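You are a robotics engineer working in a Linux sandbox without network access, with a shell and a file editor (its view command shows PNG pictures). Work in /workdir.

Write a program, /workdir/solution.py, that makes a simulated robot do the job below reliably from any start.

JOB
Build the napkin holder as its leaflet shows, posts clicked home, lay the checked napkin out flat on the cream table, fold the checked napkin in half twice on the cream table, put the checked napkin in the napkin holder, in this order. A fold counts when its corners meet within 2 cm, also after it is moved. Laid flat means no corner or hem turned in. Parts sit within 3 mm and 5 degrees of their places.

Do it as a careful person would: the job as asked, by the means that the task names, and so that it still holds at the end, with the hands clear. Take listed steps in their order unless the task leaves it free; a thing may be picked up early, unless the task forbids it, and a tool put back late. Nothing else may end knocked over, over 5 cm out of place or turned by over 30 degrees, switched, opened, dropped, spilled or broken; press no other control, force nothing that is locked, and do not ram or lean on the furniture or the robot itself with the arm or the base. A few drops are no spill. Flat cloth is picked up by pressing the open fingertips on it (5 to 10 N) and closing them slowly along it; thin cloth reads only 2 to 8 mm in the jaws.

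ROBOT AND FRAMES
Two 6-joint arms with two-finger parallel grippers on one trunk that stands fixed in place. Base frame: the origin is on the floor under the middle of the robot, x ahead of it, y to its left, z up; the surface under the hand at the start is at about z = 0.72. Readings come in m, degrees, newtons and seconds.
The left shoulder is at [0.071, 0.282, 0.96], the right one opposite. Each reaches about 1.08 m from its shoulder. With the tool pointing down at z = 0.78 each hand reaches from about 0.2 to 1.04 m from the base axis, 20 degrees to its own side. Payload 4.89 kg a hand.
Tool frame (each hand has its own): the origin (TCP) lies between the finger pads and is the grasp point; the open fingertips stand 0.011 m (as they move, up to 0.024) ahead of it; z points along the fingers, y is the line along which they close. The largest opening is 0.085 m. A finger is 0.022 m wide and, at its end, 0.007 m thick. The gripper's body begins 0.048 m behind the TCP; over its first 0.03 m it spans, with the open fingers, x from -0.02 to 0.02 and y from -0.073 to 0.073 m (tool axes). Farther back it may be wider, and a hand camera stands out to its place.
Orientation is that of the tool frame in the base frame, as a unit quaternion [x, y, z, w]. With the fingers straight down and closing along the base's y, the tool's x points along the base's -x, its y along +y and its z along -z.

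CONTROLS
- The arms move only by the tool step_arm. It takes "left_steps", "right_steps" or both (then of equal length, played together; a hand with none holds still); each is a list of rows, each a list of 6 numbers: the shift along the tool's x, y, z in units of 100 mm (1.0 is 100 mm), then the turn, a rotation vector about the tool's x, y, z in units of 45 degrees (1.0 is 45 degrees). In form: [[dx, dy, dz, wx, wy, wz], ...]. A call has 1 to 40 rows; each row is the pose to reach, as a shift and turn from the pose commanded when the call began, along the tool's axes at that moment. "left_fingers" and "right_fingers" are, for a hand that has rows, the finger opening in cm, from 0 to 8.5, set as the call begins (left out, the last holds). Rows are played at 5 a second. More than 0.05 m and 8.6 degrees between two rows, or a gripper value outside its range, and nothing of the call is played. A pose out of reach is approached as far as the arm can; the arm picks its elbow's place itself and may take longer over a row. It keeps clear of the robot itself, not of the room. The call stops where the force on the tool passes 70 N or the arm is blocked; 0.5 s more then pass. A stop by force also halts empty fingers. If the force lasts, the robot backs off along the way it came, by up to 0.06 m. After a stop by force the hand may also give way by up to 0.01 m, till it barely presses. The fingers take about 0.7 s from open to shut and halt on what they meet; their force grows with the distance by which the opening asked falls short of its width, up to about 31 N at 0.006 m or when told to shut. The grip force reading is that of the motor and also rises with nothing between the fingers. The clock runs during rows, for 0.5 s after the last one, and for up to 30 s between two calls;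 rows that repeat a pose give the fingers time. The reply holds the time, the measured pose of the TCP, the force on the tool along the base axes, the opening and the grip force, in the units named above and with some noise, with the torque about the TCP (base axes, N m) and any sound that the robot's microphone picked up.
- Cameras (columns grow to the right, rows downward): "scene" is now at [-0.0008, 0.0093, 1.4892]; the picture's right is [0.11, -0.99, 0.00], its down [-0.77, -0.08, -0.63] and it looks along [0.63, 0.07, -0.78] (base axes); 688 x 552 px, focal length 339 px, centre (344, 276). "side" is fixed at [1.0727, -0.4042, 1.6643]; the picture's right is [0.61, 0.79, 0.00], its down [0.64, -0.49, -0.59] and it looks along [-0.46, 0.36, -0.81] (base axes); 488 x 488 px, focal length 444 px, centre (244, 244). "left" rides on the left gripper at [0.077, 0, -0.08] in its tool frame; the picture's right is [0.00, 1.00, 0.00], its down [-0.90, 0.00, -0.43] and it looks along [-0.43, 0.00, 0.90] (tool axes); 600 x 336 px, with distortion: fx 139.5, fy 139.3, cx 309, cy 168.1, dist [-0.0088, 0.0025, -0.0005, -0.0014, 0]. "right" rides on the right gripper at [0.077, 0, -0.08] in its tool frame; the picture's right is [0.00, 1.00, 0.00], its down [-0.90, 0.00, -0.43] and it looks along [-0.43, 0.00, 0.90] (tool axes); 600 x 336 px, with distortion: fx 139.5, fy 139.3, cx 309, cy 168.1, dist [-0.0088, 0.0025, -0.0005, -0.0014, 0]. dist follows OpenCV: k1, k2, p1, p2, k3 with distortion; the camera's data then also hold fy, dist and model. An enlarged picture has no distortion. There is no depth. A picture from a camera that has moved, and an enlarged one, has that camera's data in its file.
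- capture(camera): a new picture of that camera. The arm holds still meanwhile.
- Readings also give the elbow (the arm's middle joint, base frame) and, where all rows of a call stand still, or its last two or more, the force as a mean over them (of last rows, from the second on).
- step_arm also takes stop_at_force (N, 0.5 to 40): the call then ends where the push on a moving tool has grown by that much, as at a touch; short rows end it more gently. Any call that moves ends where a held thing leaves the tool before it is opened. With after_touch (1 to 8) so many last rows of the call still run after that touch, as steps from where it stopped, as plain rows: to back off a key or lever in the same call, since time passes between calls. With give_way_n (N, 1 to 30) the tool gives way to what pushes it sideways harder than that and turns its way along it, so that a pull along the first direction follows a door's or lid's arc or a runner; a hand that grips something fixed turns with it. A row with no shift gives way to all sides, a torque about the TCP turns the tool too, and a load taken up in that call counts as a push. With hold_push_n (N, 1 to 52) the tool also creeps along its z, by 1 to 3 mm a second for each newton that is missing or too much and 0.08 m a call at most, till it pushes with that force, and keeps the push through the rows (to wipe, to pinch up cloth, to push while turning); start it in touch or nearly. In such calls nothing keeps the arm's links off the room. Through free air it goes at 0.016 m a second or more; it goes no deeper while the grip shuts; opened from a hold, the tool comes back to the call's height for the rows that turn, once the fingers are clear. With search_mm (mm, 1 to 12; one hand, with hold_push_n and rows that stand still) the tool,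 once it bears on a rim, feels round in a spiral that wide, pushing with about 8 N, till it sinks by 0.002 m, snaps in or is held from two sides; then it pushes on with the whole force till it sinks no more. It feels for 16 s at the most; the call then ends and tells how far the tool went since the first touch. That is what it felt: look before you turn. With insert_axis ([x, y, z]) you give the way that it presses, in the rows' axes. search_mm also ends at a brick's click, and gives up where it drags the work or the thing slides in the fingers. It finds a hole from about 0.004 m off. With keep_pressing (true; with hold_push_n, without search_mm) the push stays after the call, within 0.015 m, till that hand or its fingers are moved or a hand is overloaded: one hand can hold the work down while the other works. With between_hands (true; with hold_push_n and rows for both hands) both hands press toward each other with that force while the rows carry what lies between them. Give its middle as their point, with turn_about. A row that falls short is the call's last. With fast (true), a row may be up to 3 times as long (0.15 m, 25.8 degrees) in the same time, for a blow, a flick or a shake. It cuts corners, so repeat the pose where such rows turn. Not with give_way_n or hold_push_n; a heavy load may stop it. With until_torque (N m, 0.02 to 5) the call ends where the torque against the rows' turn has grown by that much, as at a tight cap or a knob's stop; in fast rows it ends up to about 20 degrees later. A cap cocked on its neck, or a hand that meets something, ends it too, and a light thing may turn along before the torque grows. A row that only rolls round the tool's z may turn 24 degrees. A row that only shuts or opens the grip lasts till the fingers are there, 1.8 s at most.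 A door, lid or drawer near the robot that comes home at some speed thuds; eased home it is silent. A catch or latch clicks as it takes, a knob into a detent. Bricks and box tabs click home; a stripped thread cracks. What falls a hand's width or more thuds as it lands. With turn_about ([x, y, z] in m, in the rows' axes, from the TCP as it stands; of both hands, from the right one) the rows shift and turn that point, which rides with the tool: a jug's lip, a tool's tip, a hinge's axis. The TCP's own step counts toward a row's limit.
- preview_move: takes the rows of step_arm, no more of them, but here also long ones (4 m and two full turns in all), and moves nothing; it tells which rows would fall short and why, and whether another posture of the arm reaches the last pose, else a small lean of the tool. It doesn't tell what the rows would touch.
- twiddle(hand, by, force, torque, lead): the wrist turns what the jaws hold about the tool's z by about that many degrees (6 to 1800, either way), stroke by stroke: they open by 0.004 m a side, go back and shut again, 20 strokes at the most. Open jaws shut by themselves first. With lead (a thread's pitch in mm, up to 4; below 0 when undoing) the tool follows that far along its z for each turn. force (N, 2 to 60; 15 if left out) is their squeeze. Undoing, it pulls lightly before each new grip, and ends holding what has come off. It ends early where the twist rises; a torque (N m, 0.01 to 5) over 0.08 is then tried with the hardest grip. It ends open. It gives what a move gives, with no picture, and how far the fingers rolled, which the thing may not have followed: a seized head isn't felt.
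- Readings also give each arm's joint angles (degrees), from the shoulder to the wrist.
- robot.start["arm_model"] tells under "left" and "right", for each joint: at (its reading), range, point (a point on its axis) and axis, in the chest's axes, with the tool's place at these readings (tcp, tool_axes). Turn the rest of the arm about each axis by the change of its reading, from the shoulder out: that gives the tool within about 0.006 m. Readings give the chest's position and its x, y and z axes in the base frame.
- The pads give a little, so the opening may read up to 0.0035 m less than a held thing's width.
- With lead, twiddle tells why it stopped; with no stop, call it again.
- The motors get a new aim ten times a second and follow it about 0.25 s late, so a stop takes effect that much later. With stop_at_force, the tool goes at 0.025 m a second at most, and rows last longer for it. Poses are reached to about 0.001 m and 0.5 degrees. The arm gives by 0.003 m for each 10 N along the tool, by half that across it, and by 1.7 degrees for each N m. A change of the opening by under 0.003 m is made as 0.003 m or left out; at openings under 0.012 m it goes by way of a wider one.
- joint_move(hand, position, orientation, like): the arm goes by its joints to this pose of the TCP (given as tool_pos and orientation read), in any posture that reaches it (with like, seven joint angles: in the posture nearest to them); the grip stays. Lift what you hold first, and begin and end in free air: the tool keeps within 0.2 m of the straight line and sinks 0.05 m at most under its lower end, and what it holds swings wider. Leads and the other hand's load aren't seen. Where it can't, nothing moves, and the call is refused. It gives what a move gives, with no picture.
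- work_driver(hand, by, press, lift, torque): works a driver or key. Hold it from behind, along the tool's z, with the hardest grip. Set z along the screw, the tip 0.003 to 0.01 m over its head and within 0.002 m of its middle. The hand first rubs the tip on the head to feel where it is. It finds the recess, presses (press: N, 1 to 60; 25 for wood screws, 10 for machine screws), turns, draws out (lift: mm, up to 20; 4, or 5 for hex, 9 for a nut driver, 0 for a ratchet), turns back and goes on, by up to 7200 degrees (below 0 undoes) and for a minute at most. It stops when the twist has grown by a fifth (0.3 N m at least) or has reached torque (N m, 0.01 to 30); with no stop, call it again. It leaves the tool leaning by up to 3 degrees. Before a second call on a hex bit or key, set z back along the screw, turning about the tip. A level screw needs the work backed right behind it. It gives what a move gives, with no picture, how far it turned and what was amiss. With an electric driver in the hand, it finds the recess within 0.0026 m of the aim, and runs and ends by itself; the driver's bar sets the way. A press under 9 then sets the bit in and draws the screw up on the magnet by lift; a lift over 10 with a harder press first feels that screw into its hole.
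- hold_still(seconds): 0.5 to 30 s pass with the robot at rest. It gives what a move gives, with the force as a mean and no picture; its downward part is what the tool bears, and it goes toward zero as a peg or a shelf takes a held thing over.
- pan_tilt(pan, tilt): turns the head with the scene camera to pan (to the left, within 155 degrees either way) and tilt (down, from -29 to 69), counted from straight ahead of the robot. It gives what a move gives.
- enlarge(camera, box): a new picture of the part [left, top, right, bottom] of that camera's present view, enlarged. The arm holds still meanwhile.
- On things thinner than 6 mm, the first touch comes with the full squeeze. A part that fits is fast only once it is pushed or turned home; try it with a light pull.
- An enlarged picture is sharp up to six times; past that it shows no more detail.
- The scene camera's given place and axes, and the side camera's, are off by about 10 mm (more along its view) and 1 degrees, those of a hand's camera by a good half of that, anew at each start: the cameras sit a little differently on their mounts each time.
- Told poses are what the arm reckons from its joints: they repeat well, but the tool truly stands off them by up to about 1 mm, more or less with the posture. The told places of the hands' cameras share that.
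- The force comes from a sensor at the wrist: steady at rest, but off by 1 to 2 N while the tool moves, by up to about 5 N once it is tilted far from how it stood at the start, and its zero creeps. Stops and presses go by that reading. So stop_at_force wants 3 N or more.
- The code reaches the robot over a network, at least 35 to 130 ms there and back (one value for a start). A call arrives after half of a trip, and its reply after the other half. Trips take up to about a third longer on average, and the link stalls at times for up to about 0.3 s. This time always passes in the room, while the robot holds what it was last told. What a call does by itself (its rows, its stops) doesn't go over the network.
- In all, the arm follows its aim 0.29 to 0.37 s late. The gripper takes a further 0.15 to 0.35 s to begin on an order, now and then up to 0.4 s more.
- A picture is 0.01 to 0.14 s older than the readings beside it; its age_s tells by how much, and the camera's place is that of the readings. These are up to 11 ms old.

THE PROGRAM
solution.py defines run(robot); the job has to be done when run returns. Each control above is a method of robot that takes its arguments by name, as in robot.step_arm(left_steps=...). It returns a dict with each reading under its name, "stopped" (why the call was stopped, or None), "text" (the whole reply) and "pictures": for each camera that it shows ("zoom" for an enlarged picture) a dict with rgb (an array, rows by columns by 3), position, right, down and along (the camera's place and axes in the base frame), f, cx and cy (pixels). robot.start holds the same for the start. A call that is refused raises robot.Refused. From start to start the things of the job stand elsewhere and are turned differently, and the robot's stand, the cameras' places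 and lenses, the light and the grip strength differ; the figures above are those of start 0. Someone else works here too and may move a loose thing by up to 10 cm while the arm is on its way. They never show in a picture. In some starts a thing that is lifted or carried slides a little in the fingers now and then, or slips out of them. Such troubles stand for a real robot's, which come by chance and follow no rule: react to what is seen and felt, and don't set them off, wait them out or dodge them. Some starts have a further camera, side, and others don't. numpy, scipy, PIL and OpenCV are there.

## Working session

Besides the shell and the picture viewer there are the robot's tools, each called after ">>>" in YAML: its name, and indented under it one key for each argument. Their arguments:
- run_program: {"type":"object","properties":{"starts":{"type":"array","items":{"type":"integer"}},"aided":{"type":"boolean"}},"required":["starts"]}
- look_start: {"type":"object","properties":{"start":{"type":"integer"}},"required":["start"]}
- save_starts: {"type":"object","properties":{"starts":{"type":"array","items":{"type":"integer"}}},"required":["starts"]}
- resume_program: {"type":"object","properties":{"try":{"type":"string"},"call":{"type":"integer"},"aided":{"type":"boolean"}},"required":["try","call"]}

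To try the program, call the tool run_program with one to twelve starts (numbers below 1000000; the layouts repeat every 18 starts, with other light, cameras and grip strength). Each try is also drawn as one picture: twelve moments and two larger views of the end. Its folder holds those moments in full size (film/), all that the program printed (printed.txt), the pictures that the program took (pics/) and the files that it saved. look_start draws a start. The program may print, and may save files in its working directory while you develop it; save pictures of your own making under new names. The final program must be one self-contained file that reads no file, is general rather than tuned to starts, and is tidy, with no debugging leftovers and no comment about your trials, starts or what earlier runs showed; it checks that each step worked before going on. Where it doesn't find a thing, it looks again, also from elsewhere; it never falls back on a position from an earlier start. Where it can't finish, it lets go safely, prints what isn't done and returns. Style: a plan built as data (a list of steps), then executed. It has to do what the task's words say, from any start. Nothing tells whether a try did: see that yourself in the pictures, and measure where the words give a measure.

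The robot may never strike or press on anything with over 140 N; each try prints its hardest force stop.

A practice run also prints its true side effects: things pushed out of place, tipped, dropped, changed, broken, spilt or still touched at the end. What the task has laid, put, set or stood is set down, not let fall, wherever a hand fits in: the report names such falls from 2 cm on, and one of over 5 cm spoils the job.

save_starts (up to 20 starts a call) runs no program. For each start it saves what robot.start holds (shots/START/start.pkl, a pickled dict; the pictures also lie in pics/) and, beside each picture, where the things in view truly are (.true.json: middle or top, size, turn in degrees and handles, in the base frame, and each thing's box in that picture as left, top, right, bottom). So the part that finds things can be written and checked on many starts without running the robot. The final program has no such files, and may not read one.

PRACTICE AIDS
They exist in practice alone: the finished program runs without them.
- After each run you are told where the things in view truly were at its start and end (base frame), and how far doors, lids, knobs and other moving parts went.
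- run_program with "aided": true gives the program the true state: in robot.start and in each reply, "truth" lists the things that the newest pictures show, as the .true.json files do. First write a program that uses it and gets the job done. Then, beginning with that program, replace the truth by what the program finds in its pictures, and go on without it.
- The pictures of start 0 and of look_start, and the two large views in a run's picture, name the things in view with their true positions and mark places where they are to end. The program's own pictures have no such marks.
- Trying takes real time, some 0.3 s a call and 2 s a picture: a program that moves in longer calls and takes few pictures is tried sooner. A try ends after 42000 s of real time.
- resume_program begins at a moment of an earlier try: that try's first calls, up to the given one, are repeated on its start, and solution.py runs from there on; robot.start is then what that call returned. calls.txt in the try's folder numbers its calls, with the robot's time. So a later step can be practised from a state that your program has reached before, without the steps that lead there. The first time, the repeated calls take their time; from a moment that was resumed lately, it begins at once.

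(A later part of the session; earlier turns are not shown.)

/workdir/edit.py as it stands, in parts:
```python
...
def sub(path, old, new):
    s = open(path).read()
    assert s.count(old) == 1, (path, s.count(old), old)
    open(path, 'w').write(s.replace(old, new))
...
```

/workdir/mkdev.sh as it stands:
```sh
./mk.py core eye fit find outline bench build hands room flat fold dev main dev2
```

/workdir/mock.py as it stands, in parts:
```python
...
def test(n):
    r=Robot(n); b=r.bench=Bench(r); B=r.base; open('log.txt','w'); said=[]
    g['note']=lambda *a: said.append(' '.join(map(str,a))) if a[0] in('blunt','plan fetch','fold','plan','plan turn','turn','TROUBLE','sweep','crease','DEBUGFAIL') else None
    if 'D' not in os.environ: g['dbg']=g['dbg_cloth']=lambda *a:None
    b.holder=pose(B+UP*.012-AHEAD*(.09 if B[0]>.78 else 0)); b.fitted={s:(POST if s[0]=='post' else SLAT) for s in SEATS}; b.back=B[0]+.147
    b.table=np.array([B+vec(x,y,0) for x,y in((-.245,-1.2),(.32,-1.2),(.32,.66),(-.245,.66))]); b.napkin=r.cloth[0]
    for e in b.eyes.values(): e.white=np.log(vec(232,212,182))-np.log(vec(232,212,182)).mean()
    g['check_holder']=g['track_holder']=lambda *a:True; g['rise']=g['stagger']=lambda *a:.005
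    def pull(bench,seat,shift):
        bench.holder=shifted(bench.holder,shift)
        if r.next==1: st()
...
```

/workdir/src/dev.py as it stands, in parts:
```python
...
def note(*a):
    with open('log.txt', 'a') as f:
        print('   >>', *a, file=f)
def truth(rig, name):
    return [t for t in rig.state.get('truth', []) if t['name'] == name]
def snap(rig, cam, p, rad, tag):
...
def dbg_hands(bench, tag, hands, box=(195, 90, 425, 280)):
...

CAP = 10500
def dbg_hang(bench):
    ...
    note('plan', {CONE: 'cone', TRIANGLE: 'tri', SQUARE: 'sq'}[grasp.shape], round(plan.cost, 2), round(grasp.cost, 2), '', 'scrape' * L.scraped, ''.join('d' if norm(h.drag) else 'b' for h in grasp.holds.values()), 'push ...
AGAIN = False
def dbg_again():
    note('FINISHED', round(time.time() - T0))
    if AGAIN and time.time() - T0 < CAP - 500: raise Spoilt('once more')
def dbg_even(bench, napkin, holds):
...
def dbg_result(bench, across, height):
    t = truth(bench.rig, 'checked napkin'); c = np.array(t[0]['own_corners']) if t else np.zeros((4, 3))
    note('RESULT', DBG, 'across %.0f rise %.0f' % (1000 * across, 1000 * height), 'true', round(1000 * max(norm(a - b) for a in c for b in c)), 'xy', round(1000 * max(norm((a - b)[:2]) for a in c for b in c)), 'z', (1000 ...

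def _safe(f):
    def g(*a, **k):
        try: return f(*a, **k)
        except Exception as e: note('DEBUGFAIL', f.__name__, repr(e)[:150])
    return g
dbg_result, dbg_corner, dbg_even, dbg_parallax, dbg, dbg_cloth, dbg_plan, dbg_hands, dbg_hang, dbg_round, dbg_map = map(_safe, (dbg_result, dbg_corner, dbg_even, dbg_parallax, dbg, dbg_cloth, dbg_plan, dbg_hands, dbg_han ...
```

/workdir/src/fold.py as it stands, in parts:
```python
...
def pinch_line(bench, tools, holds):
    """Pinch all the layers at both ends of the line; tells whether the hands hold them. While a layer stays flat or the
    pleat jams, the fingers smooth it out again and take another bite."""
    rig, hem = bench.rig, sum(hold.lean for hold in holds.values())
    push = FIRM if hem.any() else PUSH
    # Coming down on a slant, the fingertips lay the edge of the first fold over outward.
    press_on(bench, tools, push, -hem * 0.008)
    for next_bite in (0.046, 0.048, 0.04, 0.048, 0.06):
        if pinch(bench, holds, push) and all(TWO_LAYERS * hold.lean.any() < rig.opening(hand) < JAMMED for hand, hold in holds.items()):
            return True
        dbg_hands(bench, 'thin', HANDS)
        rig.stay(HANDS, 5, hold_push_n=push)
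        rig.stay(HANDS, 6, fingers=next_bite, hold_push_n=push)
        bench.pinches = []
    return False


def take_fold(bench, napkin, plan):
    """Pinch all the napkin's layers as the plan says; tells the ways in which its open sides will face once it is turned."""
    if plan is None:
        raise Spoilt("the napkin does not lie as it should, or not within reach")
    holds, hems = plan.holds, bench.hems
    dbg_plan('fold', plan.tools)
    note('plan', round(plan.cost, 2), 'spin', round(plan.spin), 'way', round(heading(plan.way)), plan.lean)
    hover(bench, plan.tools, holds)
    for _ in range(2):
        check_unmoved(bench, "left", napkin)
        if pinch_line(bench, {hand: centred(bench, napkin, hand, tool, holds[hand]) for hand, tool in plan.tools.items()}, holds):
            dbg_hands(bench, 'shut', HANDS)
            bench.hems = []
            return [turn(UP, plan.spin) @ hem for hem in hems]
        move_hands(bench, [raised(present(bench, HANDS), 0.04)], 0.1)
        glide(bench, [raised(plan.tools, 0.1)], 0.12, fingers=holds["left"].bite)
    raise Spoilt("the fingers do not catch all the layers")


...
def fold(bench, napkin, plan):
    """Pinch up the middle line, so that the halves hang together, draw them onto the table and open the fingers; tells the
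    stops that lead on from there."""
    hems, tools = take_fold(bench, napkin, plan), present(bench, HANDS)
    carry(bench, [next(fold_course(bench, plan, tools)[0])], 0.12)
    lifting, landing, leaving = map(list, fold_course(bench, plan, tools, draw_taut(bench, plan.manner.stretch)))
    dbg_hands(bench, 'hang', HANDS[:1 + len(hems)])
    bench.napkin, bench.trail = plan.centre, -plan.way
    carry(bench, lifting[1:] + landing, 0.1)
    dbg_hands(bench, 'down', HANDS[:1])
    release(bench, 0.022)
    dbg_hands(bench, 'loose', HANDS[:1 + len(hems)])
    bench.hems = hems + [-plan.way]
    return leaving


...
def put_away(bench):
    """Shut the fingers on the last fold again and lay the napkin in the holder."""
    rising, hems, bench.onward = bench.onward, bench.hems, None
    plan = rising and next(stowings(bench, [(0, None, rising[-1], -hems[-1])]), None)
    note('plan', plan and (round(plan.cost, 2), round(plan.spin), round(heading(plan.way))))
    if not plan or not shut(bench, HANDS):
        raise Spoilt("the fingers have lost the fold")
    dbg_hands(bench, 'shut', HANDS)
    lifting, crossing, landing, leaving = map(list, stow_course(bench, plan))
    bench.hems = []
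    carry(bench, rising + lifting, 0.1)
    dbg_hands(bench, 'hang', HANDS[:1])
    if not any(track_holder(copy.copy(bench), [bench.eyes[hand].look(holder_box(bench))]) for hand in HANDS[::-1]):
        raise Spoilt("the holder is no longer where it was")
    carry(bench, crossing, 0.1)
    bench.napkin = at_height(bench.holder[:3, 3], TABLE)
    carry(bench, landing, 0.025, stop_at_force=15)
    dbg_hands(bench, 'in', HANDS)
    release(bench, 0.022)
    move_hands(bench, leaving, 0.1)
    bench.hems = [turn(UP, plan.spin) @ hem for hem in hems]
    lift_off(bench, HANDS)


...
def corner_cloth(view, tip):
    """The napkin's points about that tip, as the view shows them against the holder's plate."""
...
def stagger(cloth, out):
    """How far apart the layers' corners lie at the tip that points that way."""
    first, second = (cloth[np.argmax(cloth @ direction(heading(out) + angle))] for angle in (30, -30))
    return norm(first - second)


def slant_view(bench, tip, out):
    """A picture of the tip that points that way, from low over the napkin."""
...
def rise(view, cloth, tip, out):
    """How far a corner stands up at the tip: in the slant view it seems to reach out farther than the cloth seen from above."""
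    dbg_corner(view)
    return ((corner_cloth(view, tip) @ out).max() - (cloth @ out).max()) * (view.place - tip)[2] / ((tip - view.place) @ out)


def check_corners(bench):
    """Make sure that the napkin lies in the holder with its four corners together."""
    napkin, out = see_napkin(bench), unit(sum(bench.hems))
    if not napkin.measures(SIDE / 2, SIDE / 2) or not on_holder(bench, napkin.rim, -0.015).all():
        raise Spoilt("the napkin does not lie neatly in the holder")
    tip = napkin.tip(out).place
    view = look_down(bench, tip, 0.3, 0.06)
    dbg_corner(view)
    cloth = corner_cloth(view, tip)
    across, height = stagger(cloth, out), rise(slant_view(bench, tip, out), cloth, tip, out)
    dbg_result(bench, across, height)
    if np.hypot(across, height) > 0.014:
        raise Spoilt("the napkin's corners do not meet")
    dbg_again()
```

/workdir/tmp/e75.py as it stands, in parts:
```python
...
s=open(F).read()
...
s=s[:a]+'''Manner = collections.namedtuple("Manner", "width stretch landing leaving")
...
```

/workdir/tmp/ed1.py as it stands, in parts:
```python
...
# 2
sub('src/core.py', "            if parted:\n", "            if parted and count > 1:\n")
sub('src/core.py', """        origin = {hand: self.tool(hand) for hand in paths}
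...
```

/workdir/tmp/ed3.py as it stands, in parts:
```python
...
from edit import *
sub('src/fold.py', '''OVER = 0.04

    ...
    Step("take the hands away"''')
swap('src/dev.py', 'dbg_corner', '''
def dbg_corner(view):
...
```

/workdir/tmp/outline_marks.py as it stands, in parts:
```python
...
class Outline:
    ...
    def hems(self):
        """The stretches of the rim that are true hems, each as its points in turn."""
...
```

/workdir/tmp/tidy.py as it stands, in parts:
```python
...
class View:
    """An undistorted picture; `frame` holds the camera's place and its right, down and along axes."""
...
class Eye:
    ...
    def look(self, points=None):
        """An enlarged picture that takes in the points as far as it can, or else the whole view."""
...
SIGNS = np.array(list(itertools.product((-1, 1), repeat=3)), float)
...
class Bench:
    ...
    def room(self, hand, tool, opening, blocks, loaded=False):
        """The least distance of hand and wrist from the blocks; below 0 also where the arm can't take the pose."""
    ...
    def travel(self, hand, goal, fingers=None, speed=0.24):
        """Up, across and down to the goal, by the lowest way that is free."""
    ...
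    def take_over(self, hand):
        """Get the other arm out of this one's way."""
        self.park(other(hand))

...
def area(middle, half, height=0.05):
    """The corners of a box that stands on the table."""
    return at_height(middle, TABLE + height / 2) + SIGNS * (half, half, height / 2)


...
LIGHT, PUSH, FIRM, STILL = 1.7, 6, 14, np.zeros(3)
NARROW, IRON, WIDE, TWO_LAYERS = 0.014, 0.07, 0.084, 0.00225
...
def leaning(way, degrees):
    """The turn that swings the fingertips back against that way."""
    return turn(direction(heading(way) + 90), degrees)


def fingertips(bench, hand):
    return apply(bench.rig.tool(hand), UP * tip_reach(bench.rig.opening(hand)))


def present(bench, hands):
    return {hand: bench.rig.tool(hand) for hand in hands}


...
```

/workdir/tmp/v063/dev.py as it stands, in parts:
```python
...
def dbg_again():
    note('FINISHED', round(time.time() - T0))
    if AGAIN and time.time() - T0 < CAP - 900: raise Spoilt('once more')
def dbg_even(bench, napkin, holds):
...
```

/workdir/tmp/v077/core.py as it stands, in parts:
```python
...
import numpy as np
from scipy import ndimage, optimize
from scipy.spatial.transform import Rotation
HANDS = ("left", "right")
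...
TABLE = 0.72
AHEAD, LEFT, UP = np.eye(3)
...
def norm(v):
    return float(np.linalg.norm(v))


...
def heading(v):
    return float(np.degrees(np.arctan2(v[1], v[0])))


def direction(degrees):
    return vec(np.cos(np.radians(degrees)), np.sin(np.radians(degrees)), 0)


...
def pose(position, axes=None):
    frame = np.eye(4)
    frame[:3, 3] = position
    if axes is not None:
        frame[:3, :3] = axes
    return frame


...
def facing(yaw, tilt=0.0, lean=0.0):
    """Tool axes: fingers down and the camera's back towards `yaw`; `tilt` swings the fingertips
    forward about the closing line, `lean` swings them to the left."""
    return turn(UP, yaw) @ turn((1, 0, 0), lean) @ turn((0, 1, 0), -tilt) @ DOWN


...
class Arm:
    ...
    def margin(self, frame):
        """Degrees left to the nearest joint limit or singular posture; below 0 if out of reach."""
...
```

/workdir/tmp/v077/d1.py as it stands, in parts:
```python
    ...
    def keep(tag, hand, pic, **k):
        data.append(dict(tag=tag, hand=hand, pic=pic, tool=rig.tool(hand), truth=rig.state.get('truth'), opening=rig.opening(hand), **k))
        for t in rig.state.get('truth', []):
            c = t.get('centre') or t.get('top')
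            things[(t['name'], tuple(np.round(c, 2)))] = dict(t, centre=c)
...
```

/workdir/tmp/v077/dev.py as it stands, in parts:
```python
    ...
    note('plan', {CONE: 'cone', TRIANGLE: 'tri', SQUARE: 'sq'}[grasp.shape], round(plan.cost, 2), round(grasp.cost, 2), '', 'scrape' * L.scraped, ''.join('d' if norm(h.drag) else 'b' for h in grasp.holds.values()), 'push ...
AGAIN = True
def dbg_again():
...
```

View /workdir/tmp/k.png

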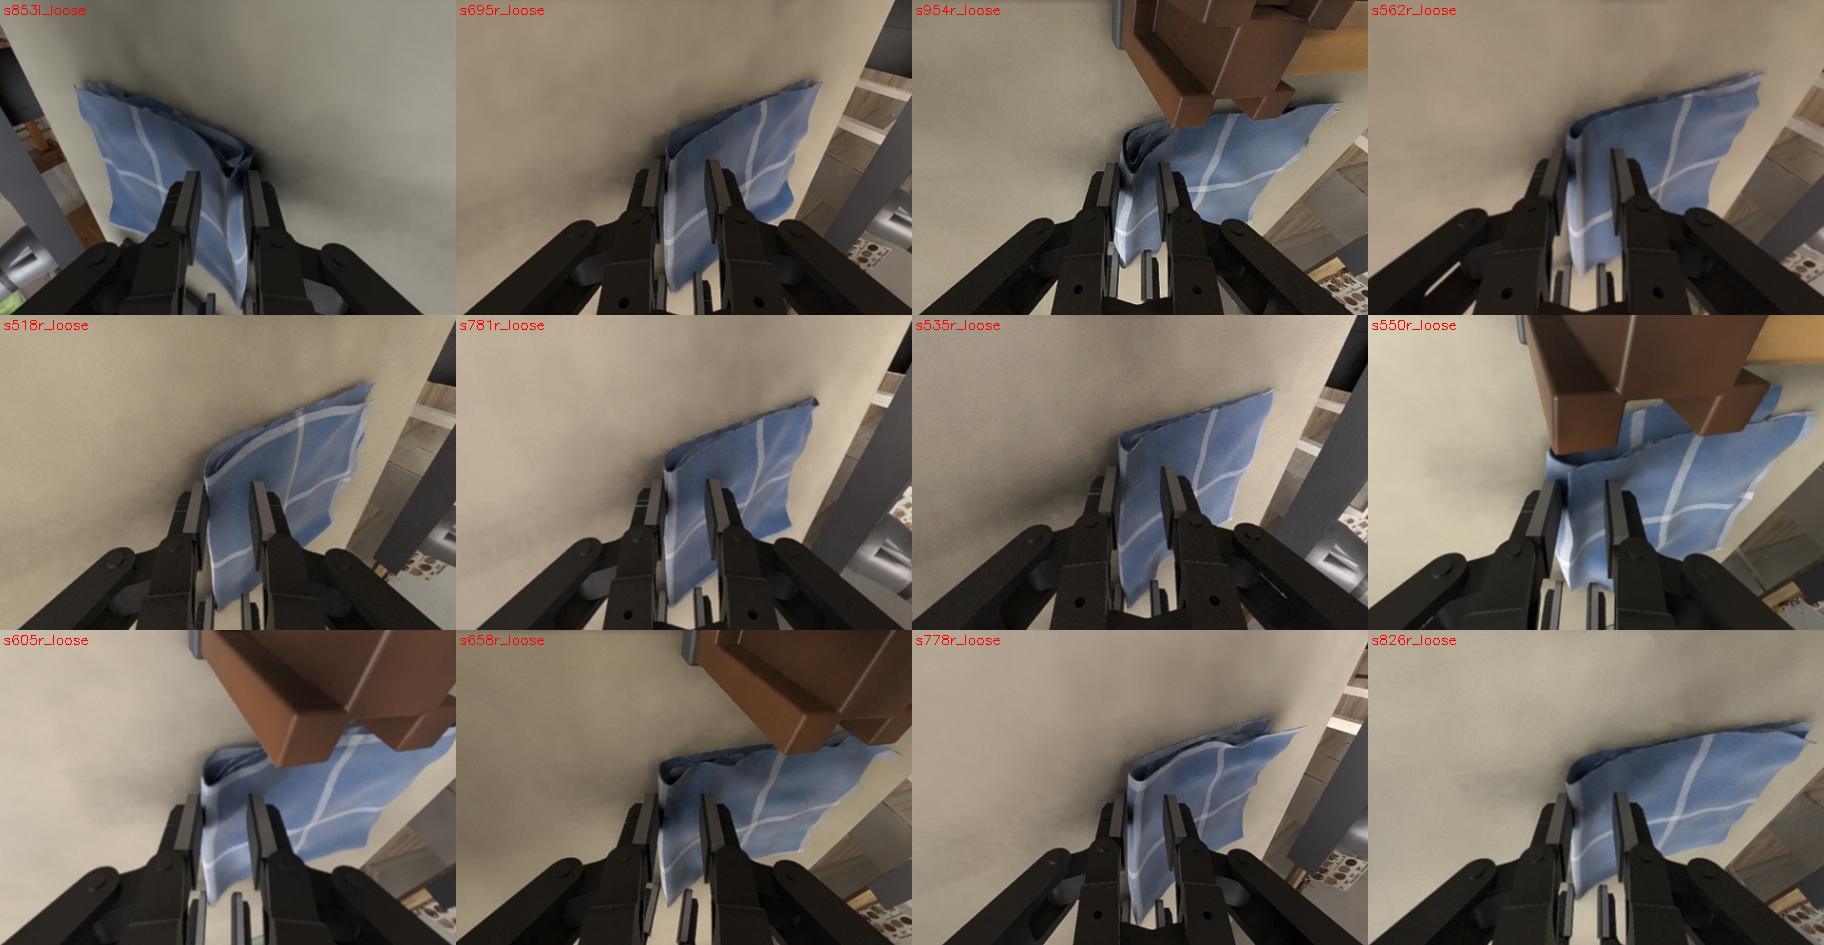

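```bash
cd /workdir; python3 - <<'E'
from edit import *
sub('src/core.py','from scipy import ndimage, optimize','from scipy import ndimage')
sub('src/dev.py','AGAIN = False','AGAIN = True')
sub('src/dev.py','CAP = 10500','CAP = 6800')
sub('src/dev.py','CAP - 500','CAP - 900')
sub('src/dev.py','def _safe(f):','''def keep(bench, view, tag, **more):
    t = truth(bench.rig, 'checked napkin'); c = np.array(t[0]['own_corners']) if t else None
    name = f't{bench.rig.n:04d}_{tag}'
    cv2.imwrite(name + '.jpg', view.rgb[:, :, ::-1])
    pickle.dump((dict(rgb=view.rgb, told=view.told, frame=view.frame, f=view.f, centre=view.centre, white=view.white, fingers=[(s.boxes, f) for s, f in view.fingers]), []), open(name + '.pkl', 'wb'))
    pickle.dump(dict(corners=c, hems=bench.hems, holder=bench.holder, tools=present(bench, HANDS), **more), open(name + '.pk', 'wb'))
    if c is not None: note('TIP', tag, round(1000 * max(norm(a - b) for a in c for b in c)), ((c - (0, 0, TABLE)) * 1000).round().astype(int).tolist())
def dbg_tip(bench, tag, hems, offset, cams=1):
    if not hems: return
    order = sorted(HANDS, key=lambda h: -fingertips(bench, h) @ hems[0]); p = fingertips(bench, order[0]) + hems[0] * 0.012 + offset
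    for k, h in enumerate(order[:cams]): keep(bench, bench.eyes[h].look(p + SIGNS * 0.03), f'{tag}{k}', tip=p)
    if cams > 2: keep(bench, View(snap(bench.rig, 'scene', p, 0.08, tag)), f'{tag}2', tip=p)
def dbg_low(bench, tip, out, *views):
    for k, view in enumerate(views): keep(bench, view, f'end{k}', tip=tip)
    blocks = bench.blocks()
    for lean, angle, hand, side in itertools.product((15, 30, 0), (0, 25, -25, 45, -45), HANDS[::-1], (90, -90)):
        arm, eye, way = bench.rig.arms[hand], bench.eyes[hand], direction(heading(out) + angle)
        axes = leaning(-way, lean) @ facing(heading(way) + side)
        tool = pose(tip - way * 0.32 + UP * 0.14 - axes @ eye.mount[:3, 3], axes)
        if bench.room(hand, tool, WIDE, blocks) > 0.012 and arm.margin(tool) > 8:
            bench.take_over(hand); bench.travel(hand, tool, fingers=WIDE)
            return keep(bench, eye.look(area(tip, 0.05)), 'end2', tip=tip)
    note('no low view')
def _safe(f):''')
open('src/dev.py','a').write("dbg_tip, dbg_low = map(_safe, (dbg_tip, dbg_low))\n")
F='src/fold.py'
sub(F,"    dbg_hands(bench, 'hang', HANDS[:1 + len(hems)])\n","    dbg_tip(bench, 'hang', hems, -UP * 0.15)\n")
sub(F,"    dbg_hands(bench, 'loose', HANDS[:1 + len(hems)])\n","    dbg_tip(bench, 'loose', hems, -plan.way * 0.16, 3)\n")
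sub(F,"    dbg_hands(bench, 'hang', HANDS[:1])\n","    dbg_tip(bench, 'stow', hems, -UP * 0.15)\n")
sub(F,"            dbg_hands(bench, 'shut', HANDS)\n","            dbg_tip(bench, 'shut', hems, STILL)\n")
sub(F,"        dbg_hands(bench, 'thin', HANDS)\n","        dbg_tip(bench, 'thin', bench.hems, STILL)\n")
sub(F,"""    cloth = corner_cloth(view, tip)
    across, height = stagger(cloth, out), rise(slant_view(bench, tip, out), cloth, tip, out)
    dbg_result(bench, across, height)
""","""    cloth, slant = corner_cloth(view, tip), slant_view(bench, tip, out)
    across, height = stagger(cloth, out), rise(slant, cloth, tip, out)
    dbg_result(bench, across, height)
    dbg_low(bench, tip, out, view, slant)
""")
sub('mock.py',"'crease',","'crease','no low view',")
E
./mkdev.sh; (N=8 python3 mock.py 0 > tmp/m1.txt 2>&1 &) ;  N=8 python3 mock.py 11; cat tmp/m1.txt; ls tmp/mock | grep '^t0' | head -20; mkdir -p tmp/v091; cp src/{core,eye,fit,find,outline,bench,build,hands,room,flat,fold,dev,main,dev2}.py tmp/v091/
```

```text
11 (0.84, -0.205) ok spot [0.78 0.02] holder [ 0.72 -0.19] t 453 cpu 59 0 [] 
      fold [('l', [0.923, 0.095], 2, 8), ('r', [0.643, 0.086], 2, 28)]
      plan 1.66 spin -2 way 90 35
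      plan fetch [0.   0.22 0.  ]
      fold [('l', [0.781, 0.146], -90, 0), ('r', [0.781, 0.009], 90, 8)]
      plan 0.91 spin 0 way 0 35
      DEBUGFAIL dbg_tip AttributeError("'Robot' object has no attribute 'capture'")
      plan (np.float64(0.25), 0, 0)
      DEBUGFAIL dbg_result NameError("name 'DBG' is not defined")
0 (0.67, 0.046) ok spot [0.62 0.05] holder [ 0.64 -0.21] t 399 cpu 40 0 [] 
      fold [('l', [0.49, 0.041], 2, 0), ('r', [0.761, 0.051], 2, 0)]
      plan 0.64 spin -2 way -90 35
      plan fetch [0.   0.17 0.  ]
      fold [('l', [0.625, 0.116], -90, 8), ('r', [0.625, -0.02], 90, 0)]
      plan 0.46 spin 0 way 0 35
      DEBUGFAIL dbg_tip AttributeError("'Robot' object has no attribute 'capture'")
      plan (np.float64(0.0), 0, 0)
      DEBUGFAIL dbg_result NameError("name 'DBG' is not defined")
t0188_shut0.jpg
t0188_shut0.pk
t0188_shut0.pkl
t0191_hang0.jpg
t0191_hang0.pk
t0191_hang0.pkl
t0194_loose0.jpg
t0194_loose0.pk
t0194_loose0.pkl
t0195_loose1.jpg
t0195_loose1.pk
t0195_loose1.pkl
t0200_shut0.jpg
t0200_shut0.pk
t0200_shut0.pkl
t0202_stow0.jpg
t0202_stow0.pk
t0202_stow0.pkl
t0203_hang0.jpg
t0203_hang0.pk
```

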